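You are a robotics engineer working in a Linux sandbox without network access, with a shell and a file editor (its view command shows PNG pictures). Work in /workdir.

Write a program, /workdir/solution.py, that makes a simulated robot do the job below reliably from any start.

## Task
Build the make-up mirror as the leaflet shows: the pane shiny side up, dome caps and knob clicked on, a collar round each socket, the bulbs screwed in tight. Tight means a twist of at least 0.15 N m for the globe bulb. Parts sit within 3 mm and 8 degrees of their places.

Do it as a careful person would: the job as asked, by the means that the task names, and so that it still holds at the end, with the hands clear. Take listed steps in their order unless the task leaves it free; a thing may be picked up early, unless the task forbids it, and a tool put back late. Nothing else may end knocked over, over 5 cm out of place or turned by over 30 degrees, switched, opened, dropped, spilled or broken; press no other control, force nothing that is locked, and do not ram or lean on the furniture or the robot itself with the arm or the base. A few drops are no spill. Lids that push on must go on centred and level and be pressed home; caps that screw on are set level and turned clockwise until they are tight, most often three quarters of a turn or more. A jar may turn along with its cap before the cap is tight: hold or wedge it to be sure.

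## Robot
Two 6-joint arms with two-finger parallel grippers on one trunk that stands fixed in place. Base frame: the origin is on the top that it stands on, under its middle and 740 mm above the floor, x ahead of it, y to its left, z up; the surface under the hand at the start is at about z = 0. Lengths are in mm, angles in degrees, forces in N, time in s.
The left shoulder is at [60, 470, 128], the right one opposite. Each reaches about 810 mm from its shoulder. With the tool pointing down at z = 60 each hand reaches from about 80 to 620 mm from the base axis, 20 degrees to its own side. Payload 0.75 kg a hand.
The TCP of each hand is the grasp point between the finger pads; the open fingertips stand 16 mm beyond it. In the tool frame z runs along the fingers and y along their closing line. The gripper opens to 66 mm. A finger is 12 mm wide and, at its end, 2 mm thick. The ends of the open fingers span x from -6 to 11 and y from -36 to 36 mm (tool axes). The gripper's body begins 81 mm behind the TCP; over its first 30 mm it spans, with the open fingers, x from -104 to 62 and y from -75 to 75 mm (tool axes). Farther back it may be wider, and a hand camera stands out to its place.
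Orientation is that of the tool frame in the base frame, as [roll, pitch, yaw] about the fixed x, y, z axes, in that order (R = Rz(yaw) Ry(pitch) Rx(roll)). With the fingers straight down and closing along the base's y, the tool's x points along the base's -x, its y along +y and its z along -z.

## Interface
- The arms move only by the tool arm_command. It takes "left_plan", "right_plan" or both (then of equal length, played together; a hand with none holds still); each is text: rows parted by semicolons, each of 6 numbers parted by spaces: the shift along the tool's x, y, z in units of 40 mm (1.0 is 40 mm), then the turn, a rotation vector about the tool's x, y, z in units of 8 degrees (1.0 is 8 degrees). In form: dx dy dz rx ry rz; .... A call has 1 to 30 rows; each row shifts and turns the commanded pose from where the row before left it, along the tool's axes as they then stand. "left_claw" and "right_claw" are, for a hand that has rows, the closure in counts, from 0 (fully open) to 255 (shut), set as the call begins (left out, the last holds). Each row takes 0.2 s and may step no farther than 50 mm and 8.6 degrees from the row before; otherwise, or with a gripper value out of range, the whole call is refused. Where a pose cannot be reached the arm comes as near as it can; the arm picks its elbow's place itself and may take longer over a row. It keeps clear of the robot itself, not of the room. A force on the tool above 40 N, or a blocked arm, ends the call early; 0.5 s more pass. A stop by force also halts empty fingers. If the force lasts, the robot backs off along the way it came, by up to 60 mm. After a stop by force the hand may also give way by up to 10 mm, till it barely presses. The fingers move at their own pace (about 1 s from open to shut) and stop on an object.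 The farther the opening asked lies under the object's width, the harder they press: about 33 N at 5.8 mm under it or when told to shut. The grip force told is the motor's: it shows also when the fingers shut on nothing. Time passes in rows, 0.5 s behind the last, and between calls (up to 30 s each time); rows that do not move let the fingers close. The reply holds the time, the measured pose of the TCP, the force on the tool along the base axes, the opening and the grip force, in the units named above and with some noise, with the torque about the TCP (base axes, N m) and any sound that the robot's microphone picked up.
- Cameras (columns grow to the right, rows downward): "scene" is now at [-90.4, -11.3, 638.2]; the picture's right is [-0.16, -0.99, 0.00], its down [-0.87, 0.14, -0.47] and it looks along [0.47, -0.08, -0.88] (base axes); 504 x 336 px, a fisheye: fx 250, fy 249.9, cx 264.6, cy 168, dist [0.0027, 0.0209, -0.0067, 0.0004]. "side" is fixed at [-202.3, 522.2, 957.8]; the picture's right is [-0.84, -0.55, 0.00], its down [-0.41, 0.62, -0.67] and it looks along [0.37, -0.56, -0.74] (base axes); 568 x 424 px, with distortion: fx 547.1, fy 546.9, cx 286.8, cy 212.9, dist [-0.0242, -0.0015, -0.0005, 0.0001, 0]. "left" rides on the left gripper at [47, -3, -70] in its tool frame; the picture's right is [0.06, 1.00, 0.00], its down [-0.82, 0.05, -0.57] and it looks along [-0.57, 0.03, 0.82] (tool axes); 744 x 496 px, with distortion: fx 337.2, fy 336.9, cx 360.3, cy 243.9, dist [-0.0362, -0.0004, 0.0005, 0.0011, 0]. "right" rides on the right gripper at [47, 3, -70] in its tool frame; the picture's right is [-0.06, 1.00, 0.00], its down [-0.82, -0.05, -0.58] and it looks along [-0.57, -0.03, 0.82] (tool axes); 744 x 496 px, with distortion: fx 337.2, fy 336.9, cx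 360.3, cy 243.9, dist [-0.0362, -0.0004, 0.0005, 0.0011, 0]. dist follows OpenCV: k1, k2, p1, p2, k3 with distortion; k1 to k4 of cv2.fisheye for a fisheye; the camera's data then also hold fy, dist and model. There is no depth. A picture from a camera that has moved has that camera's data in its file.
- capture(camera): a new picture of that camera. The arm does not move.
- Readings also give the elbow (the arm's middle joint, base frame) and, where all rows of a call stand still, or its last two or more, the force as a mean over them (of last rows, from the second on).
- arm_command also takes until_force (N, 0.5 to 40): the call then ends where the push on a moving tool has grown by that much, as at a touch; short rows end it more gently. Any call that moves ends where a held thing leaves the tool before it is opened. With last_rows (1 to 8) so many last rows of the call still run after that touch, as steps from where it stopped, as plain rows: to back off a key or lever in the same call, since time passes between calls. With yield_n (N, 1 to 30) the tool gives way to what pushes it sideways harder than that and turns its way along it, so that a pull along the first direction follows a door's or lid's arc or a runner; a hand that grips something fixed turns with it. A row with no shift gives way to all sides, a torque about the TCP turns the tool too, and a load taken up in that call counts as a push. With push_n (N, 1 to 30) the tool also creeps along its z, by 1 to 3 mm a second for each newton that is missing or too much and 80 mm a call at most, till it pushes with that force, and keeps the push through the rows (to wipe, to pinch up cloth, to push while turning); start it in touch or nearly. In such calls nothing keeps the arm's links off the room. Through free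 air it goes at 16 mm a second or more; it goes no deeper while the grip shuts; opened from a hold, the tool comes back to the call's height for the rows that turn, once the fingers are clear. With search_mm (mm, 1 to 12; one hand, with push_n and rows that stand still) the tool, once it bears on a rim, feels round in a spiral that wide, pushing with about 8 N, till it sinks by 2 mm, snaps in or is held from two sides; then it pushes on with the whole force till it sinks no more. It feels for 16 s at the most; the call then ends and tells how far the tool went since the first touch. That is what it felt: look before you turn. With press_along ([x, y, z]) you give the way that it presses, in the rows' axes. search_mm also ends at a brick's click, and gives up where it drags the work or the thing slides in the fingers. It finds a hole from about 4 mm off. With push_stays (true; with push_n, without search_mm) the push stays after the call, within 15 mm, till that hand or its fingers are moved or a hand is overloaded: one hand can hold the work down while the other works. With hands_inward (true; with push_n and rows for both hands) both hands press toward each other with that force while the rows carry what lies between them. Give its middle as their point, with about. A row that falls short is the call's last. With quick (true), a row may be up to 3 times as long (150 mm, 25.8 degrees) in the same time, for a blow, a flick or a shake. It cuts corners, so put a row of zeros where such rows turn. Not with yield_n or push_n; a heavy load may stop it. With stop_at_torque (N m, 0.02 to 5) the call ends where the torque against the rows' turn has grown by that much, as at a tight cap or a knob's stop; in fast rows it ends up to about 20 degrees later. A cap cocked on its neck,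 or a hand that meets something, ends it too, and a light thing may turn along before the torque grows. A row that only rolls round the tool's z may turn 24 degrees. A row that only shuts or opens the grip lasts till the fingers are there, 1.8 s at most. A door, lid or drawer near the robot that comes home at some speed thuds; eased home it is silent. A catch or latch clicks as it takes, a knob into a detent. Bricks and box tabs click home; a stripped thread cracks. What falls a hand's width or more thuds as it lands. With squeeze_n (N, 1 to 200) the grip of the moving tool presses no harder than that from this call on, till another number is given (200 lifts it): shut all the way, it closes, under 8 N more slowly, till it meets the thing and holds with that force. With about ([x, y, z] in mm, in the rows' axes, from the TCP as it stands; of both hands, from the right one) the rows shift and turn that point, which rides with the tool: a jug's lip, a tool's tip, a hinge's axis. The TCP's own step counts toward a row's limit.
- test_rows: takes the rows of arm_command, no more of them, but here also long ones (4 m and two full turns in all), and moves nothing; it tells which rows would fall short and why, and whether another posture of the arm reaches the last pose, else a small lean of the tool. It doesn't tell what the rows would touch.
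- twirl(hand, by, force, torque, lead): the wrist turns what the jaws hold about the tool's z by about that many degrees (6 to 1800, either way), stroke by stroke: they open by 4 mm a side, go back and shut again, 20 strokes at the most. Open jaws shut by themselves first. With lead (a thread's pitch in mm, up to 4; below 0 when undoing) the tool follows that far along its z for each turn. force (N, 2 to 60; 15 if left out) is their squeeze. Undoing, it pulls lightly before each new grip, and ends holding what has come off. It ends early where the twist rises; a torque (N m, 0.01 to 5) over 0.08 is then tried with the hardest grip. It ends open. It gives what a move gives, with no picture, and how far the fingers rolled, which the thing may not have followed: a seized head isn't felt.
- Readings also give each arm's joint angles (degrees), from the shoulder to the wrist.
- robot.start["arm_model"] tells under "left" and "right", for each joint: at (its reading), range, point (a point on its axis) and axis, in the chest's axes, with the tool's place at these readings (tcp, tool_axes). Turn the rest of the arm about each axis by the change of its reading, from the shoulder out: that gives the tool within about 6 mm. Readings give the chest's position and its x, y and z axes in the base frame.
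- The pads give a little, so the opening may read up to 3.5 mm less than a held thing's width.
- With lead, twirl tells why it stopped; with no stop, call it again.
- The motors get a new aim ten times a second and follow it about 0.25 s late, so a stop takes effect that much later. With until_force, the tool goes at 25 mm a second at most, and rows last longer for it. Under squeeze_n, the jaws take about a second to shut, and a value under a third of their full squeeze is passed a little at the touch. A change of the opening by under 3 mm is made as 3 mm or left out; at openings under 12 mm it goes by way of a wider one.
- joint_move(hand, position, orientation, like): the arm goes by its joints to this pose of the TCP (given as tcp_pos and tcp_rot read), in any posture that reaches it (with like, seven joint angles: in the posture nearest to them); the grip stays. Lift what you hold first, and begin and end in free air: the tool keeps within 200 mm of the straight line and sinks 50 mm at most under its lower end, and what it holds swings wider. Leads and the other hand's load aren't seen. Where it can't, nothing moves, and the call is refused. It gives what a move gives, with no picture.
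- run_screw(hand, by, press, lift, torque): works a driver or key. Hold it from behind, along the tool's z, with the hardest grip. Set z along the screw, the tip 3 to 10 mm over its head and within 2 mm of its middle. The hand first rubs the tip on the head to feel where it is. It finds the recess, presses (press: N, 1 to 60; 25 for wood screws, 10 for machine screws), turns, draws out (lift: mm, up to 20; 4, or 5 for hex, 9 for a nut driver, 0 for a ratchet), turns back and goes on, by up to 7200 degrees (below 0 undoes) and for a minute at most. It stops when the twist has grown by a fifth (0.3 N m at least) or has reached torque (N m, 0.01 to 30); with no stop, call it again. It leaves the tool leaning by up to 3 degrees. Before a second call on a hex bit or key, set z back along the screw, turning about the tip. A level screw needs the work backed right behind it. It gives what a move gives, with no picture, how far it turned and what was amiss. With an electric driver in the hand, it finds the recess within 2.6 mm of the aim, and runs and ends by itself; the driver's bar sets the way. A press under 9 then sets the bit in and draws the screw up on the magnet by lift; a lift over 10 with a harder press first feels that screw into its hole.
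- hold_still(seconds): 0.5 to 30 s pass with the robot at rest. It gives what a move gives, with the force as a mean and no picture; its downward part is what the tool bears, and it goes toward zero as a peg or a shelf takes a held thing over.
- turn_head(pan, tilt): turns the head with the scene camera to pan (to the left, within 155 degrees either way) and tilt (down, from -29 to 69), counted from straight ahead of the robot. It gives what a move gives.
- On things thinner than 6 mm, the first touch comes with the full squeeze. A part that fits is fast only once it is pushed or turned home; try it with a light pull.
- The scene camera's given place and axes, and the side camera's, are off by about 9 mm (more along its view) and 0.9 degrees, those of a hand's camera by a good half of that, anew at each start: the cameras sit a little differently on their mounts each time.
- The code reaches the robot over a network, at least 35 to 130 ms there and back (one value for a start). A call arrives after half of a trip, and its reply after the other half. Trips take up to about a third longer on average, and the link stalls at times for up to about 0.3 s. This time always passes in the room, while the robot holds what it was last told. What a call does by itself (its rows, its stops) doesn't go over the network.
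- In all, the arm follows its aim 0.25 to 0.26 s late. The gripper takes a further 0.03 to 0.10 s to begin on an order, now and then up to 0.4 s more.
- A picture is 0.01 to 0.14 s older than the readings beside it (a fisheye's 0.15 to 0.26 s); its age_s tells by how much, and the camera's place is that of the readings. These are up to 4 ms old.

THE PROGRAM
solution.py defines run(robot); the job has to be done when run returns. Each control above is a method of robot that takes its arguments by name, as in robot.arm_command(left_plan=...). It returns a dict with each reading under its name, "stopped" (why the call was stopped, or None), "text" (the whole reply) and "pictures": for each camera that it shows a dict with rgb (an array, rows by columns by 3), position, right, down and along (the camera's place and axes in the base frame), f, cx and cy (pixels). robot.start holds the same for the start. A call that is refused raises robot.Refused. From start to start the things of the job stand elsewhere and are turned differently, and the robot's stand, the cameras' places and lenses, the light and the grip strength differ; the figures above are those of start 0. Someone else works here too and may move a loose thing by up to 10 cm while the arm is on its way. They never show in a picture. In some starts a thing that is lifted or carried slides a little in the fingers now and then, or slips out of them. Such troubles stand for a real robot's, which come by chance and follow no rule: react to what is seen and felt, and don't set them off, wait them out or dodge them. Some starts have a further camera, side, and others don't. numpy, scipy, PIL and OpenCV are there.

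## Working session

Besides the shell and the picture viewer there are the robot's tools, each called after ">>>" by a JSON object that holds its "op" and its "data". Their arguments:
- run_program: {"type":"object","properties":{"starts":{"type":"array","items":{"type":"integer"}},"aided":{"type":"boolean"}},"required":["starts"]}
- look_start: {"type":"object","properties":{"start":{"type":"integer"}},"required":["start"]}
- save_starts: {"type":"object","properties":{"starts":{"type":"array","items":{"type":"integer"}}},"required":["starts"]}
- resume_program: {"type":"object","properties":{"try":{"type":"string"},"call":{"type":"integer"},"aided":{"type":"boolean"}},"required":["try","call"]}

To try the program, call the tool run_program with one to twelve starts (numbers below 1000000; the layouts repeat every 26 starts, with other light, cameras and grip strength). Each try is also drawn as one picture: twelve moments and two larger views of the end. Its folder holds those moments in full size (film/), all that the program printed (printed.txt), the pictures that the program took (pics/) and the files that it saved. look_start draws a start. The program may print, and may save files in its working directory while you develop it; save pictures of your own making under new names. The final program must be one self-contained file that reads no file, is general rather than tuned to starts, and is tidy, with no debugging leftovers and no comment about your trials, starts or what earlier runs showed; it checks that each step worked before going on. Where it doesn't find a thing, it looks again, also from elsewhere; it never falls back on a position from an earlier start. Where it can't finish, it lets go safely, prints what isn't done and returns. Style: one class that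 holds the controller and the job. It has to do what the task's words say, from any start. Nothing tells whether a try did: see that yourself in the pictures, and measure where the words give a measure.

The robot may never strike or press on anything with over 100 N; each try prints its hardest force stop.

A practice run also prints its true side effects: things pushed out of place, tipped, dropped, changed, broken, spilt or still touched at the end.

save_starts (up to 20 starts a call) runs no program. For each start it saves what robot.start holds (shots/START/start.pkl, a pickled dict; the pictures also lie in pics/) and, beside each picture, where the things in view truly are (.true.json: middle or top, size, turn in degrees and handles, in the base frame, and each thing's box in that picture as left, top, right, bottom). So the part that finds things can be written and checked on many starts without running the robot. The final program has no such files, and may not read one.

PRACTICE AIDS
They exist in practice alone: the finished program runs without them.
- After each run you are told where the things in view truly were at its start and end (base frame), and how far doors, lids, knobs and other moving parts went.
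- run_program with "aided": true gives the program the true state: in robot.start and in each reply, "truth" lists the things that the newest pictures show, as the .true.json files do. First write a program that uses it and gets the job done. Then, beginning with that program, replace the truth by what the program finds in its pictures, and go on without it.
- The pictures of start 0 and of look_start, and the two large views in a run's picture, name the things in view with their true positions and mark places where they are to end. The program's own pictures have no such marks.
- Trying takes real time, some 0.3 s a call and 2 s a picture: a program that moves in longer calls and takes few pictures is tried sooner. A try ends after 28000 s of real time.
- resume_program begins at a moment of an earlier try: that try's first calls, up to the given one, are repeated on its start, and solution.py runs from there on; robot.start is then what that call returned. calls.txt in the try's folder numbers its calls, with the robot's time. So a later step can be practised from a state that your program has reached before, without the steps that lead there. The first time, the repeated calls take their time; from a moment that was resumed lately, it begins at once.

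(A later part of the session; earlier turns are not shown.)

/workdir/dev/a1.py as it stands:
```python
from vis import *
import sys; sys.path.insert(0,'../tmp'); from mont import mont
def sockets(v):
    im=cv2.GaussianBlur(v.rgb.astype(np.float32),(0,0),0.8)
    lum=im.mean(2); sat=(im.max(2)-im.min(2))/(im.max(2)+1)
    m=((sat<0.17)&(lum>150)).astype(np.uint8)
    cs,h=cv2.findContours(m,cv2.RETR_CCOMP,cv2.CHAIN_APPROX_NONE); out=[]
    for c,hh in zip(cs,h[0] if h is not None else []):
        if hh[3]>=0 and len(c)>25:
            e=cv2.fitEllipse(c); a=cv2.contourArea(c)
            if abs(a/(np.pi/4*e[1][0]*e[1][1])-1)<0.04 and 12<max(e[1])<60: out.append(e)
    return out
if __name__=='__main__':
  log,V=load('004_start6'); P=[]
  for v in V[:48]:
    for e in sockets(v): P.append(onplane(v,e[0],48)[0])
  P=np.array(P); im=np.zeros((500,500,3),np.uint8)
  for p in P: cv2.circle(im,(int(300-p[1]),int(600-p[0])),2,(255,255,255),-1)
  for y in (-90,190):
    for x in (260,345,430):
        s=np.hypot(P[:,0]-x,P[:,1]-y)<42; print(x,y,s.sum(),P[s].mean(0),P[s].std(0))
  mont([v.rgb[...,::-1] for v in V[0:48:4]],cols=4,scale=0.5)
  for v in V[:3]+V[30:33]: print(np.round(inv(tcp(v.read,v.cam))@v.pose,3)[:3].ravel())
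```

```bash
cd /workdir; ls; ls dev runs; cat dev/rec.py dev/vis.py dev/kin.py
```

```text
dev
pics
runs
shots
solution.py
start0
tmp
dev:
G.pkl
__pycache__
a1.py
a10.py
a11.py
a12.py
a2.py
a3.py
a4.py
a5.py
a6.py
a7.py
a8.py
a9.py
ba.pkl
kin.py
rec.py
views.pkl
vis.py

runs:
003_start0
004_start17
004_start6
004_start7
005_start6
006_start6
007_start6
008_start6
import pickle, numpy as np
from scipy.spatial.transform import Rotation as Rot
def pose(az,tilt,roll=0):
    R=Rot.from_euler('z',az,degrees=True)*Rot.from_euler('y',-tilt,degrees=True)*Rot.from_matrix(np.diag([-1.,1,-1]))*Rot.from_euler('z',roll,degrees=True)
    return [float(v) for v in R.as_euler('xyz',degrees=True)]
class Rec:
    """records every call"""
    def __init__(s,robot):
        s.r=robot; s.start=robot.start; s.Refused=robot.Refused; s.log=[('start',{},robot.start)]
    def __getattr__(s,n):
        f=getattr(s.r,n)
        def g(**k):
            r=f(**k); s.log.append((n,k,r)); return r
        return g
    def save(s,name='log.pkl'):
        pickle.dump(s.log,open(name,'wb'))
import numpy as np, cv2, pickle
from types import SimpleNamespace as NS
from scipy.spatial.transform import Rotation as Rot
def rv(v): return Rot.from_rotvec(v).as_matrix()
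def T(R=np.eye(3),p=(0,0,0)):
    M=np.eye(4); M[:3,:3]=R; M[:3,3]=p; return M
def inv(M): return T(M[:3,:3].T,-M[:3,:3].T@M[:3,3])
def app(M,P): return np.asarray(P)@M[:3,:3].T+M[:3,3]
def Rz(d): return rv([0,0,np.radians(d)])
def tcp(r,h): return T(Rot.from_euler('xyz',r[h+'_tcp_rot'],degrees=True).as_matrix(),r[h+'_tcp_pos'])
def view(p):
    R=np.array([p['right'],p['down'],p['along']]).T; u,s,vt=np.linalg.svd(R)
    return NS(rgb=p['rgb'],pose=T(u@vt,p['position']),f=np.array([p['f'],p['fy']]),c=np.array([p['cx'],p['cy']]),dist=np.array(p['dist'],float),fish=p['model']=='fisheye')
def pix(v,Q):
    Q=np.asarray(Q,float); k=v.dist
    if v.fish:
        r=np.hypot(Q[...,0],Q[...,1])+1e-9; t=np.arctan2(r,Q[...,2]); t2=t*t
        xy=Q[...,:2]*(t*(1+t2*(k[0]+t2*(k[1]+t2*(k[2]+t2*k[3]))))/r)[...,None]
    else:
        z=np.maximum(Q[...,2],1e-3); x=Q[...,0]/z; y=Q[...,1]/z; r2=np.minimum(x*x+y*y,4); g=1+r2*(k[0]+r2*(k[1]+r2*k[4]))
        xy=np.stack([x*g+2*k[2]*x*y+k[3]*(r2+2*x*x),y*g+k[2]*(r2+2*y*y)+2*k[3]*x*y],-1)
    return xy*v.f+v.c
def proj(v,P,pose=None): return pix(v,app(inv(v.pose if pose is None else pose),P))
def rays(v,uv):
    uv=np.asarray(uv,float).reshape(-1,1,2); K=np.array([[v.f[0],0,v.c[0]],[0,v.f[1],v.c[1]],[0,0,1]])
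    xy=(cv2.fisheye.undistortPoints(uv,K,v.dist) if v.fish else cv2.undistortPoints(uv,K,v.dist)).reshape(-1,2)
    d=np.c_[xy,np.ones(len(xy))]; return d/np.linalg.norm(d,axis=1,keepdims=True)
def onplane(v,uv,z,pose=None):
    M=v.pose if pose is None else pose; d=rays(v,uv)@M[:3,:3].T
    return M[:3,3]+d*((z-M[2,3])/d[:,2])[:,None]
def load(run):
    log=pickle.load(open(f'/workdir/runs/{run}/log.pkl','rb')); out=[]; last=log[0][2]
    for n,k,r in log[1:]:
        if 'left_tcp_pos' in r: last=r
        if n=='capture':
            v=view(r['pictures'][k['camera']]); v.cam=k['camera']; v.read=last; out.append(v)
    return log,out
def step(x,w): return np.clip(0.5+x/w,0,1)
def classes(v):
    im=cv2.GaussianBlur(v.rgb.astype(np.float32),(0,0),0.7); v.im=im
    R,G,B=cv2.split(im+6); lum=(R+G+B)/3
    yel=np.log(G/B); red=np.log(R/G)
    v.lum=lum; v.yel=yel; v.red=red
    v.m=dict(gold=step(yel-0.5,0.4),white=step(0.12-red,0.12)*step(red+0.05,0.08)*step(lum-110,60),bright=np.clip(lum/160,0,2),notpink=step(0.15-red,0.2))
def sample(im,uv): return cv2.remap(im,uv[...,0].astype(np.float32),uv[...,1].astype(np.float32),cv2.INTER_LINEAR,borderMode=cv2.BORDER_REPLICATE)
def edges(v,uv,n,mask,reach):
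    """mask is high inside, n points outward"""
    t=np.arange(-reach-2,reach+2.01,0.5); S=uv[:,None]+n[:,None]*t[None,:,None]
    c=sample(v.im,S); m=sample(mask,S)
    g=np.linalg.norm(c[:,5:-3]-c[:,3:-5],axis=2); drop=m[:,:-8]-m[:,8:]
    sc=g*np.clip(drop,0,1); sc[drop<0.2]=0
    tt=t[4:-4]; sc=sc*np.exp(-0.5*(tt/(reach*0.9))**2)
    k=np.clip(sc.argmax(1),2,len(tt)-3); i=np.arange(len(k))
    k=np.clip(k+np.stack([g[i,k-1],g[i,k],g[i,k+1]],1).argmax(1)-1,1,len(tt)-2)
    a,b,cc=g[i,k-1],g[i,k],g[i,k+1]; den=a-2*b+cc
    off=tt[k]+0.5*np.clip(0.5*(a-cc)/np.minimum(den,-1e-6),-1,1)
    h,w=v.lum.shape
    ok=(sc.max(1)>1.5)&(b>=a)&(b>=cc)&(uv[:,0]>3)&(uv[:,1]>3)&(uv[:,0]<w-4)&(uv[:,1]<h-4)
    f=uv+n*off[:,None]
    if getattr(v,'hidden',None) is not None: ok&=(sample(v.hidden,f[None])[0]<0.1)&(sample(v.hidden,uv[None])[0]<0.1)
    return f,ok
def ring(c,r,n=32):
    a=np.arange(n)*2*np.pi/n; d=np.c_[np.cos(a),np.sin(a),0*a]
    return np.asarray(c,float)+r*d, np.c_[-d[:,1],d[:,0],0*a], d
def line(a,b,out,n):
    a,b=np.asarray(a,float),np.asarray(b,float); s=(np.arange(n)+.5)/n
    return a+s[:,None]*(b-a), np.tile((b-a)/np.linalg.norm(b-a),(n,1)), np.tile(out,(n,1)).astype(float)
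def normals(v,M,P,Tn,O):
    uv=pix(v,app(M,P)); t=pix(v,app(M,P+0.1*Tn))-uv; o=pix(v,app(M,P+0.1*O))-uv
    n=np.c_[t[:,1],-t[:,0]]; n/=np.linalg.norm(n,axis=1,keepdims=True)+1e-12
    return uv,n*np.sign((n*o).sum(1))[:,None]
def outline(v,M,c,rings,n=40):
    P=np.vstack([ring(np.add(c,[0,0,h]),r,64)[0] for r,h in rings]); uv=pix(v,app(M,P))
    k=cv2.convexHull(uv.astype(np.float32),returnPoints=False)[:,0]; k=np.r_[k,k[0]]
    s=np.r_[0,np.cumsum(np.linalg.norm(np.diff(uv[k],axis=0),axis=1))]; q=(np.arange(n)+.5)/n*s[-1]
    at=lambda q:np.stack([np.interp(q%s[-1],s,P[k,j]) for j in range(3)],1)
    Q=at(q); u=pix(v,app(M,Q)); t=pix(v,app(M,at(q+0.7)))-pix(v,app(M,at(q-0.7))); nn=np.c_[t[:,1],-t[:,0]]; nn/=np.linalg.norm(nn,axis=1,keepdims=True)+1e-12
    return Q,u,nn*np.sign((nn*(u-u.mean(0))).sum(1))[:,None]
def delta(x): return T(rv(x[3:6]),x[:3])
from vis import *
def chain(hand,q):
    """axes, points of six joints and the tool; q in degrees (7 readings)"""
    sg=1 if hand=='left' else -1; q=np.radians(q)
    p=np.array([60,470.*sg,128]); ax=[];pt=[]
    R=rv([0,0,-sg*q[0]]); ax.append(np.array([0,0,-sg*1.])); pt.append(p)
    R=R@rv([0,q[1],0]); ax.append(R[:,1]); pt.append(p); p=p+R@[59.55,0,300]
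    R=R@rv([0,q[3]-np.pi/2,0]); ax.append(R[:,1]); pt.append(p); p=p+R@[300,0,0]
    R=R@rv([-sg*q[4],0,0]); ax.append(-sg*R[:,0]); pt.append(p)
    R=R@rv([0,q[5],0]); ax.append(R[:,1]); pt.append(p)
    R=R@rv([-sg*q[6],0,0]); ax.append(-sg*R[:,0]); pt.append(p)
    return np.array(ax),np.array(pt),T(R@np.array([[0,0,1],[0,1,0],[-1,0,0.]]),p+R@[199.8,0,0])
def vec(M): return np.r_[M[:3,3],np.degrees(Rot.from_matrix(M[:3,:3]).as_rotvec())]
def ik(hand,M,like):
    """7 readings for tool pose M nearest to like; None if out of reach"""
    sg=1 if hand=='left' else -1
    w=M[:3,3]-199.8*M[:3,2]-[60,470*sg,128]; az=np.arctan2(w[1],w[0]); r=np.hypot(w[0],w[1]); L=np.hypot(r,w[2]); a=np.hypot(59.55,300)
    if L>a+299.9: return None
    q2=np.pi/2-np.arctan2(w[2],r)-np.arccos((a*a+L*L-300**2)/(2*a*L))-np.arctan2(59.55,300)
    q4=np.pi-np.arccos((a*a+300**2-L*L)/(600*a))+np.arctan2(59.55,300)
    W=(rv([0,0,az])@rv([0,q2+q4-np.pi/2,0])).T@M[:3,:3]@np.array([[0,0,1],[0,1,0],[-1,0,0.]]).T
    best=None
    for s in(1,-1):
        b=s*np.arccos(np.clip(W[0,0],-1,1)); c=np.arctan2(s*W[1,0],-s*W[2,0]); d=np.arctan2(s*W[0,1],s*W[0,2])
        q=np.degrees([-sg*az,q2,0,q4,-sg*c,b,-sg*d])
        if best is None or abs(q-like).sum()<abs(best-like).sum(): best=q
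    return best
def qread(r,h):
    q=np.array(r[h+'_joint angles']); M=tcp(r,h); ax,pt,F=chain(h,q)
    J=np.vstack([np.cross(ax,F[:3,3]-pt).T/57.296,ax.T]); e=np.r_[M[:3,3]-F[:3,3],np.degrees(Rot.from_matrix(M[:3,:3]@F[:3,:3].T).as_rotvec())]
    w=np.array([10,10,10,25,25,25.]); d=np.linalg.lstsq(np.vstack([J*w[:,None],np.eye(6)*25]),np.r_[e*w,np.zeros(6)],rcond=None)[0]
    q[[0,1,3,4,5,6]]+=d; return q
```

```bash
cd /workdir; cat solution.py; cat dev/a2.py; cat dev/a10.py
```

```text
import sys; sys.path.insert(0,'/workdir/dev')
from rec import *
from kin import *
def run(robot):
    R=Rec(robot); rng=np.random.default_rng(1); cmd={}; out=[]; Q={}
    def row(A,B):
        v=vec(inv(A)@B); return ' '.join('%.6f'%x for x in np.r_[v[:3]/40,v[3:]/8])
    def st(d,tag):
        k={}
        for h in Q:
            q=Q[h]+d; M=chain(h,q)[2]; k[h+'_plan']=row(cmd[h],M); cmd[h]=M; Q[h]=q
        r=R.arm_command(**k); out.append((dict(Q),r,tag))
    for h,pp in(('left',[420,130,160]),('right',[300,-300,160])):
        o=pose(0,0); r=R.joint_move(hand=h,position=pp,orientation=o); cmd[h]=T(Rot.from_euler('xyz',o,degrees=True).as_matrix(),pp); Q[h]=ik(h,cmd[h],np.array(r[h+'_joint angles']))
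    out.append((dict(Q),r,'jm')); u=np.array([1,1,0,1,1,1,1.])
    for i in range(30): st(u*0.06,0)
    for i in range(45): st(-u*0.06,0)
    for i in range(8): st(u*1.5,0); st(-u*1.5,0)
    pickle.dump(out,open('id.pkl','wb'))
from vis import *
from a1 import sockets
from scipy.optimize import least_squares
import sys; sys.path.insert(0,'../tmp'); from mont import mont
G=dict(su=130,sv=80,sv0=0,sz=48,sro=11,sri=7.3,bu=163,bv=118,bz=33,bw=10,pu=66,pv=71,pv0=18,pr=8,pz=46,zb=30,nr=3,nz=62,kv=-98,kr=7,kz=33,kt=44)
def contours(v,M,G):
    out=[]; cam=inv(M)[:3,3]
    for su in(-1,1):
        for sv in(-1,0,1):
            c=[su*G['su'],sv*G['sv']+G['sv0'],G['sz']]
            P,Tn,O=ring(c,G['sri']); uv,n=normals(v,M,P,Tn,-O); out.append((P,uv,n,'bright',dict(su=[su,0,0],sv=[0,sv,0],sv0=[0,1,0],sz=[0,0,1],sri=O)))
            P,Tn,O=ring(c,G['sro']); k=(O*(cam-P)).sum(1)<0; P,Tn,O=P[k],Tn[k],O[k]
            if k.sum(): uv,n=normals(v,M,P,Tn,O); out.append((P,uv,n,'white',dict(su=[su,0,0],sv=[0,sv,0],sv0=[0,1,0],sz=[0,0,1],sro=O)))
        for sv in(-1,1):
            c=np.array([su*G['pu'],sv*G['pv']+G['pv0'],0])
            P,uv,n=outline(v,M,c,[(G['pr'],G['zb']),(G['pr'],G['pz'])],30); O=(P-c)*[1,1,0]/G['pr']; s=((P[:,2]-G['zb'])/(G['pz']-G['zb']))[:,None]
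            out.append((P,uv,n,'gold',dict(pu=[su,0,0],pv=[0,sv,0],pv0=[0,1,0],pr=O,pz=s*[0,0,1],zb=(1-s)*[0,0,1])))
    for ax,(a,b,ka) in enumerate([(G['bu'],G['bv'],'bu'),(G['bv'],G['bu'],'bv')]):
        e=np.eye(3)[ax]; f=np.eye(3)[1-ax]
        for s in(-1,1):
            for o,w in((-1,0),(1,G['bw'])):
                c=e*s*(a+w)+[0,0,G['bz']]
                if (cam-c)@(e*s*o)>0: continue
                P,Tn,O=line(c-f*b,c+f*b,e*s*o,30); uv,n=normals(v,M,P,Tn,O); out.append((P,uv,n,'gold',{ka:e*s,'bz':[0,0,1],'bw':e*s*(w>0)}))
    c=np.array([0,G['kv'],0]); P,uv,n=outline(v,M,c,[(G['kr'],G['zb']),(G['kr'],G['kz'])],24); s=((P[:,2]-G['zb'])/(G['kz']-G['zb']))[:,None]
    out.append((P,uv,n,'notpink',dict(kv=[0,1,0],kr=(P-c)*[1,1,0]/G['kr'],kz=s*[0,0,1],zb=(1-s)*[0,0,1])))
    return out
def measure(v,M,G,reach):
    R=[]
    for P,uv,n,m,D in contours(v,M,G):
        f,ok=edges(v,uv,n,v.m[m],reach); ok&=app(M,P)[:,2]>60
        R.append((P[ok],f[ok],n[ok],np.stack([np.broadcast_to(np.array(D.get(k,[0,0,0]),float),P.shape)[ok] for k in G],1)))
    return [np.concatenate(x) for x in zip(*R)]
def draw(v,M,G):
    im=cv2.resize(v.rgb[...,::-1].copy(),None,fx=2,fy=2,interpolation=cv2.INTER_CUBIC)
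    for P,uv,n,m,D in contours(v,M,G):
        for u in uv:
            if abs(u).max()<2000: cv2.circle(im,tuple(int(round((a*2+.5)*8)) for a in u),8,(255,0,0),-1,shift=3)
    return im
if __name__=='__main__':
  V=[]
  for run,F in(('004_start6',T(Rz(-90),[345,50,0])),('004_start7',T(Rz(-90),[345,50,0])),('004_start17',T(Rz(-90),[338,16,0]))):
    for v in load(run)[1][:48]:
        classes(v); v.hidden=cv2.dilate(cv2.morphologyEx((v.lum<62).astype(np.uint8),cv2.MORPH_OPEN,np.ones((25,25))),np.ones((9,9))).astype(np.float32)
        v.hidden=np.maximum(v.hidden,cv2.dilate(((v.lum<55)&(v.yel<0.4)).astype(np.uint8),np.ones((3,3)))*(cv2.dilate(v.hidden,np.ones((71,71)))))
        v.F=F; v.run=run; M=inv(v.pose)@F; S=np.array([[a*G['su'],b*G['sv'],G['sz']] for a in(-1,1) for b in(-1,0,1)])
        E=np.array([e[0] for e in sockets(v)])
        if len(E)<3: continue
        W=app(inv(F),onplane(v,E,48)); k=np.linalg.norm(W[:,None]-S,axis=2); ok=k.min(1)<45; k=k.argmin(1)[ok]; E=E[ok]
        if len(set(k))<3: continue
        r=least_squares(lambda x:np.r_[(pix(v,app(delta(x)@M,S[k]))-E).ravel(),x[:3]/10,x[3:]/0.05],np.zeros(6)); v.M=delta(r.x)@M
        V.append(v)
  print(len(V)); keys=list(G); free=[k for k in keys if k not in('su','sz','sv0','nr','nz','kt')]
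  for it,reach in enumerate([12,10,6,4,3,2,2,2]):
    H=np.eye(len(free))*1; g=np.zeros(len(free)); st=[]
    for v in V:
        P,f,n,D=measure(v,v.M,G,reach); res=lambda M,P:((pix(v,app(M,P))-f)*n).sum(1); r=res(v.M,P)
        J=np.stack([(res(delta(np.eye(6)[j]*1e-4)@v.M,P)-r)/1e-4 for j in range(6)],1); K=np.stack([(res(v.M,P+D[:,keys.index(k)]*1e-3)-r)/1e-3 for k in free],1)
        w=1/(1+(r/(reach/5))**2); A=np.linalg.inv((J.T*w)@J+np.diag([1e-2]*3+[100]*3)); B=(J.T*w)@K; b=(J.T*w)@r
        v.rms=np.median(abs(r)); v.n=len(r)
        if it<4 or v.rms<1: H+=(K.T*w)@K-B.T@A@B; g+=(K.T*w)@r-B.T@A@b
        st.append((A,B,b))
    d=-np.linalg.solve(H,g)
    for k,x in zip(free,d): G[k]+=x
    for v,(A,B,b) in zip(V,st): v.M=delta(-A@(b+B@d))@v.M
    print(reach,np.round(np.percentile([v.rms for v in V],[10,50,90]),2))
  print({k:round(float(x),2) for k,x in G.items()})
  pickle.dump([(v.run,v.cam,v.read,v.pose,v.F@inv(v.M),v.rms,v.n) for v in V],open('ba.pkl','wb'))
  pickle.dump(G,open('G.pkl','wb')); pickle.dump([(v.rgb,v.f,v.c,v.dist,v.M) for v in V],open('views.pkl','wb'))
from kin import *
from scipy.optimize import least_squares
np.set_printoptions(precision=2,suppress=True,linewidth=190)
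def tips(images):
    lum=np.max([i.mean(2) for i in images],0).astype(np.float32); lum=cv2.resize(lum,None,fx=3,fy=3,interpolation=cv2.INTER_LINEAR)
    m=(lum<0.5*(np.median(lum[450:900,960:1260])+40)).astype(np.uint8); cs=cv2.findContours(m,cv2.RETR_EXTERNAL,cv2.CHAIN_APPROX_NONE)[0]
    cs=sorted(sorted(cs,key=cv2.contourArea)[-2:],key=lambda c:c[:,0,0].mean()); out=[]
    for c,s in zip(cs,(1,-1)):
        c=(c[:,0]-1)/3.; a=c[(c@[s,-1]).argmax()]; b=c[(c@[s,0.08]).argmax()]
        da=np.linalg.norm(c-a,axis=1); db=np.linalg.norm(c-b,axis=1); L=np.linalg.norm(a-b); ln=[]
        for k in((da>7)&(da<40)&(db>L),(da>3)&(db>3)&(da+db<L+2),(db>4)&(db<40)&(da>L)):
            vx,vy,x,y=cv2.fitLine(c[k].astype(np.float32),cv2.DIST_HUBER,0,.01,.01).ravel(); ln.append([vy,-vx,vx*y-vy*x])
        for i in(0,1): p=np.cross(ln[i],ln[i+1]); out.append(p[:2]/p[2])
    return np.array(out)
D=pickle.load(open('ba.pkl','rb')); S=[]
for run in('004_start6','004_start7','004_start17'):
  V=load(run)[1]
  for h,a in(('left',0),('right',24)):
    d=[x for x in D if x[0]==run and x[1]==h and x[5]<0.25 and x[6]>100]
    v=V[a]; M0=inv(tcp(v.read,h))@v.pose; M0[:3,3]=[47.25,-2.86 if h=='left' else 2.86,-70]
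    Q=[qread(x[2],h) for x in d]; G=[]
    for q in Q:
        ax,pt,F=chain(h,q); c=app(F,[-15,0,-110]); g=np.cross(ax,c-pt)[:,2]/-1000; G.append(g)
    S.append(NS(h=h,v=v,M0=M0,C=[T(np.eye(3),[0,0,2])@x[4] for x in d],Q=Q,G=G,tips=tips([w.rgb for w in V[a:a+8]]),w=v.read[h+'_gripper_width']))
sc=np.array([1,1,1,1/57.3,1/57.3,1/57.3])
def res(s,x,g):
    out=[]; mount=s.M0@delta(x[11:17]*sc); B=T(np.eye(3),[60,470*(1 if s.h=='left' else -1),128])
    for q,gr,C in zip(s.Q,s.G,s.C):
        q=q.copy(); q[[1,3,4,5,6]]+=x[6:11]; q[[1,3,4,5]]+=g[6:10]*gr[1:5]+g[10:14]*np.tanh(gr[1:5]/0.01)*[0,0,1,1]
        out.append(vec(inv(B@delta(x[:6]*sc)@inv(B)@chain(s.h,q)[2])@C@inv(mount))*[3,3,3,20,20,20])
    P=np.array([[g[0],-g[1],g[2]],[g[3],-g[4],g[5]],[g[0],g[1],g[2]],[g[3],g[4],g[5]]])
    return np.r_[np.ravel(out),(pix(s.v,app(inv(mount),P))-s.tips).ravel()*3,x/([8,8,8,1,1,1]+[3]*5+[3,3,5,.5,.5,.5])]
g0=np.r_[8,33,16,-4,33,16,np.zeros(8)]
f=lambda X:np.r_[np.concatenate([res(s,X[14+17*i:31+17*i],X[:14]) for i,s in enumerate(S)]),X[6:14]/10]
r=least_squares(f,np.r_[g0,np.zeros(17*6)],max_nfev=8); X=r.x; print(X[:14]); print('sd',np.sqrt(np.diag(np.linalg.inv(r.jac.T@r.jac)))[:14])
for i,s in enumerate(S):
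    x=X[14+17*i:31+17*i]; e=res(s,x,X[:14]); n=6*len(s.Q); print(s.h,s.w,x,'\n    ',e[:n].reshape(-1,6).std(0)/[3,3,3,20,20,20],e[n:n+8]/3)
```

```bash
cd /workdir; cat dev/a11.py; cat dev/a12.py; cat tmp/truth.py tmp/mont.py
```

```text
from kin import *
import sys; sys.path.insert(0,'../tmp'); from mont import mont
out=[]
X,Y=np.meshgrid(np.arange(850,-150,-4.),np.arange(800,-800,-4.),indexing='ij')
for s in (0,1,2,3,10,12,14,15,20,24,17,21):
    d=pickle.load(open(f'../shots/{s}/start.pkl','rb')); v=view(d['pictures']['scene'])
    im=sample(v.rgb,proj(v,np.stack([X,Y,0*X],-1)))[...,::-1].copy()
    for x in range(0,900,100): cv2.line(im,(0,(850-x)//4),(6,(850-x)//4),(0,0,255))
    cv2.line(im,(0,(850-550)//4),(400,(850-550)//4),(0,0,255)); cv2.line(im,(200,0),(200,250),(0,0,255)); cv2.putText(im,str(s),(5,20),0,0.6,(0,255,255),2); out.append(im)
mont(out,cols=4,scale=0.95)
# dead band
rows=[]
for run in('004_start6','004_start7'):
    log=pickle.load(open(f'/workdir/runs/{run}/log.pkl','rb')); last=log[0][2]
    for i,(n,k,r) in enumerate(log[1:],1):
        if n=='joint_move':
            h=k['hand']; q=qread(r,h); c=ik(h,T(Rot.from_euler('xyz',k['orientation'],degrees=True).as_matrix(),k['position']),q); rows.append((h,q,c-q,q-qread(last,h)))
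        if 'left_tcp_pos' in r: last=r
for run in('006_start6','008_start6'):
    o=pickle.load(open(f'/workdir/runs/{run}/id.pkl','rb'))
    for h in('left','right'):
        q=[qread(r,h) for Q,r,t in o]
        for i in range(1,len(o)):
            if o[i][2]!='jm': rows.append((h,q[i],o[i][0][h]-q[i],q[i]-q[i-1]))
I=[0,1,3,4,5,6]; np.set_printoptions(precision=3,suppress=True)
for j in range(6):
    A=[];b=[];big=[]
    for h,q,e,d in rows:
        if abs(d[I[j]])<0.15 or abs(e).max()>3: continue
        ax,pt,F=chain(h,q); c=(app(F,[-15,0,-110])+pt[3]*0.5+pt[2]*0.5)/2 if j==1 else (app(F,[-15,0,-110])*0.7+(pt[3]+pt[2])*0.15 if j==2 else app(F,[-15,0,-110])); g=np.cross(ax[j],c-pt[j])[2]/-1000; s=np.sign(d[I[j]])
        A.append([g,s,s*abs(g)]); b.append(e[I[j]]); big.append(abs(d[I[j]])>3)
    A=np.array(A); b=np.array(b); big=np.array(big)
    for m in(big,~big):
        x=np.linalg.lstsq(np.vstack([A[m],np.eye(3)*0.02]),np.r_[b[m],0,0,0],rcond=None)[0]; print(j,m.sum(),x,'sd',(A[m]@x-b[m]).std().round(3),'g range',A[m,0].min().round(2),A[m,0].max().round(2))
from kin import *
from scipy.optimize import least_squares
import sys; sys.path.insert(0,'../tmp'); from mont import mont
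np.set_printoptions(precision=1,suppress=True,linewidth=190)
d=pickle.load(open('../shots/0/start.pkl','rb')); a=view(d['pictures']['scene']); b=view(d['pictures']['side'])
for u,w in(((194,14),(26,128)),((323,8),(180,37)),((207,105),(127,243))):
    r=least_squares(lambda P:np.r_[proj(a,P)-u,proj(b,P)-w],[500,0,100.]); print('leaflet',r.x,r.fun)
def pic(n):
    import json; j=json.load(open(f'../runs/003_start0/pics/{n}.json')); j['rgb']=cv2.imread(f'../runs/003_start0/pics/{n}.png')[...,::-1].copy(); v=view(j); classes(v); return v
def shapefit(v,pose,rings,mask,free,reaches=(25,12,6,3,2,2)):
    M=inv(v.pose)@pose; p=np.array(free[0],float)
    for reach in reaches:
        F=[]
        for R in rings(p):
            P,uv,n=outline(v,M,[0,0,0],R,120); f,ok=edges(v,uv,n,mask,reach)
            for R2 in rings(p):
                if R2!=R:
                    h=outline(v,M,[0,0,0],R2,120)[1].astype(np.float32); ok&=np.array([cv2.pointPolygonTest(h,tuple(map(float,u)),True)<-1 for u in uv])
            F.append(f[ok])
        def res(x):
            Mx=M@delta(np.r_[x[:3],x[3:5]/50,0]); o=[]
            for R,f in zip(rings(x[5:]),F):
                h=outline(v,Mx,[0,0,0],R,150)[1].astype(np.float32); o+=[cv2.pointPolygonTest(h,tuple(map(float,u)),True) for u in f]
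            return np.r_[o,x[:3]*.01,x[3:5]*free[2],(x[5:]-free[0])*free[1]*(1 if reach<7 else 30)]
        r=least_squares(res,np.r_[np.zeros(5),p],loss='soft_l1',f_scale=.4,diff_step=None,x_scale=1,jac=lambda x:np.stack([(res(x+e*.05)-res(x-e*.05))/.1 for e in np.eye(len(x))],1),max_nfev=12); M=M@delta(np.r_[r.x[:3],r.x[3:5]/50,0]); p=r.x[5:]
    im=cv2.resize(v.rgb[...,::-1].copy(),None,fx=3,fy=3,interpolation=cv2.INTER_CUBIC)
    for R in rings(p):
        for u in outline(v,M,[0,0,0],R,80)[1]: cv2.circle(im,tuple(int(round((a*3+1)*8)) for a in u),8,(255,0,0),-1,shift=3)
    c=(pix(v,M[:3,3])*3).astype(int); print(p,np.median(abs(r.fun))); return im[max(c[1]-190,0):c[1]+190,max(c[0]-400,0):c[0]+200],M
v=pic('022_right'); c=onplane(v,[743-337,495-354],22.5)[0]; t=onplane(v,[743-452,495-356],6)[0]; z=(c-t)/np.linalg.norm(c-t); x=np.cross([0,0,1],z); x/=np.linalg.norm(x)
sph=[(22.5*np.cos(a),22.5*np.sin(a)) for a in np.radians(np.arange(-90,91,7.5))]
m=step(v.lum-150,60)
i1,M=shapefit(v,T(np.c_[x,np.cross(z,x),z],c),lambda p:[sph,[(p[0],-p[1]),(p[2],-p[3])],[(p[2],-p[3]),(p[4],-p[5]),(p[6],-p[7])],[(p[8],-p[7]),(p[8],-57.5)]],np.maximum(m,step(v.red+0.08,0.1)),([19,14,12.5,29,11.5,41,9,45,5.5],[.3]*9,.1))
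v=pic('027_left'); c=onplane(v,[743-603,495-346],8)[0]-[0,0,8]
i2,M=shapefit(v,T(np.eye(3),c),lambda p:[[(9,0),(9,p[0]),(p[1],p[2]),(p[3],16)]],v.m['gold'],([11,7,14,4],[.3]*4,1))
c=onplane(v,[743-380,495-336],9)[0]-[0,0,9]
i3,M=shapefit(v,T(np.eye(3),c),lambda p:[[(p[1],0),(12,1),(12,p[0]),(p[1],18)]],step(85-v.lum,40),([17,11],[.3]*2,1))
# pane holes
v=pic('031_left'); uv=np.array([[278,871],[507,866],[316,759],[454,757],[234,900],[552,891],[301,751],[468,749]])-[0,496]; uv=[743,495]-uv
P=np.array([[-66,-71,5],[66,-71,5],[-66,71,5],[66,71,5],[-85,-90,5],[85,-90,5],[-85,90,5],[85,90,5.]]); M0=T(Rz(-88),[456,193,30])
r=least_squares(lambda x:(proj(v,app(M0@delta(x),P))-uv).ravel(),np.zeros(6)); print('pane',r.fun)
Mp=M0@delta(r.x); g=np.arange(-100,100,.25); X,Y=np.meshgrid(g,g); im=sample(v.rgb,proj(v,app(Mp,np.stack([X,Y,0*X+5],-1))))[...,::-1]
for r_ in(20,): 
    im=im.copy()
    for p in P[:4]: cv2.circle(im,tuple(((p[:2]+100)*4).astype(int)),r_,(0,0,255),1)
mont([i1,i2[:,200:],i3[:,200:],cv2.resize(im[:190,:200],None,fx=2,fy=2)],cols=4,scale=.7)
import json,glob,pickle
def truth(s):
    out={}
    for f in glob.glob(f'/workdir/shots/{s}/pics/*.true.json'):
        for t in json.load(open(f))['things']:
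            out[(t['name'],tuple(t['centre']))]=t
    return list(out.values())
if __name__=='__main__':
  for s in range(26):
    T=truth(s); d=pickle.load(open(f'/workdir/shots/{s}/start.pkl','rb'))
    print('==',s,list(d['pictures']),'L',d['left_tcp_pos'],'R',d['right_tcp_pos'],d['head pan, tilt'], d['arm_model']['left']['point'][0], d['arm_model']['right']['point'][0])
    for n in sorted(set(t['name'] for t in T)):
        print('  ',n[:12],' '.join('(%d,%d,%d|%d,%d)'%(*t['centre'],t['yaw'],t['tilt']) if n in('globe bulb','mirror frame','mirror pane') or t['tilt'] else '(%d,%d)'%tuple(t['centre'][:2]) for t in T if t['name']==n), set(tuple(t['size']) for t in T if t['name']==n) if s<3 else '')
import cv2,numpy as np,sys
def mont(files,out='/workdir/tmp/a.png',cols=2,scale=1,flip=False,crop=None):
    ims=[]
    for f in files:
        im=cv2.imread(f) if isinstance(f,str) else f
        if crop: im=im[crop[1]:crop[3],crop[0]:crop[2]]
        if flip: im=im[::-1,::-1]
        im=cv2.resize(im,None,fx=scale,fy=scale,interpolation=cv2.INTER_CUBIC if scale>1 else cv2.INTER_AREA)
        if isinstance(f,str): cv2.putText(im,f.split('/')[-1][:-4],(4,16),0,0.5,(0,255,255),1)
        ims.append(im)
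    h=max(i.shape[0] for i in ims); w=max(i.shape[1] for i in ims)
    ims=[cv2.copyMakeBorder(i,0,h-i.shape[0],0,w-i.shape[1],0) for i in ims]
    while len(ims)%cols: ims.append(ims[0]*0)
    cv2.imwrite(out,np.vstack([np.hstack(ims[i:i+cols]) for i in range(0,len(ims),cols)]))
```

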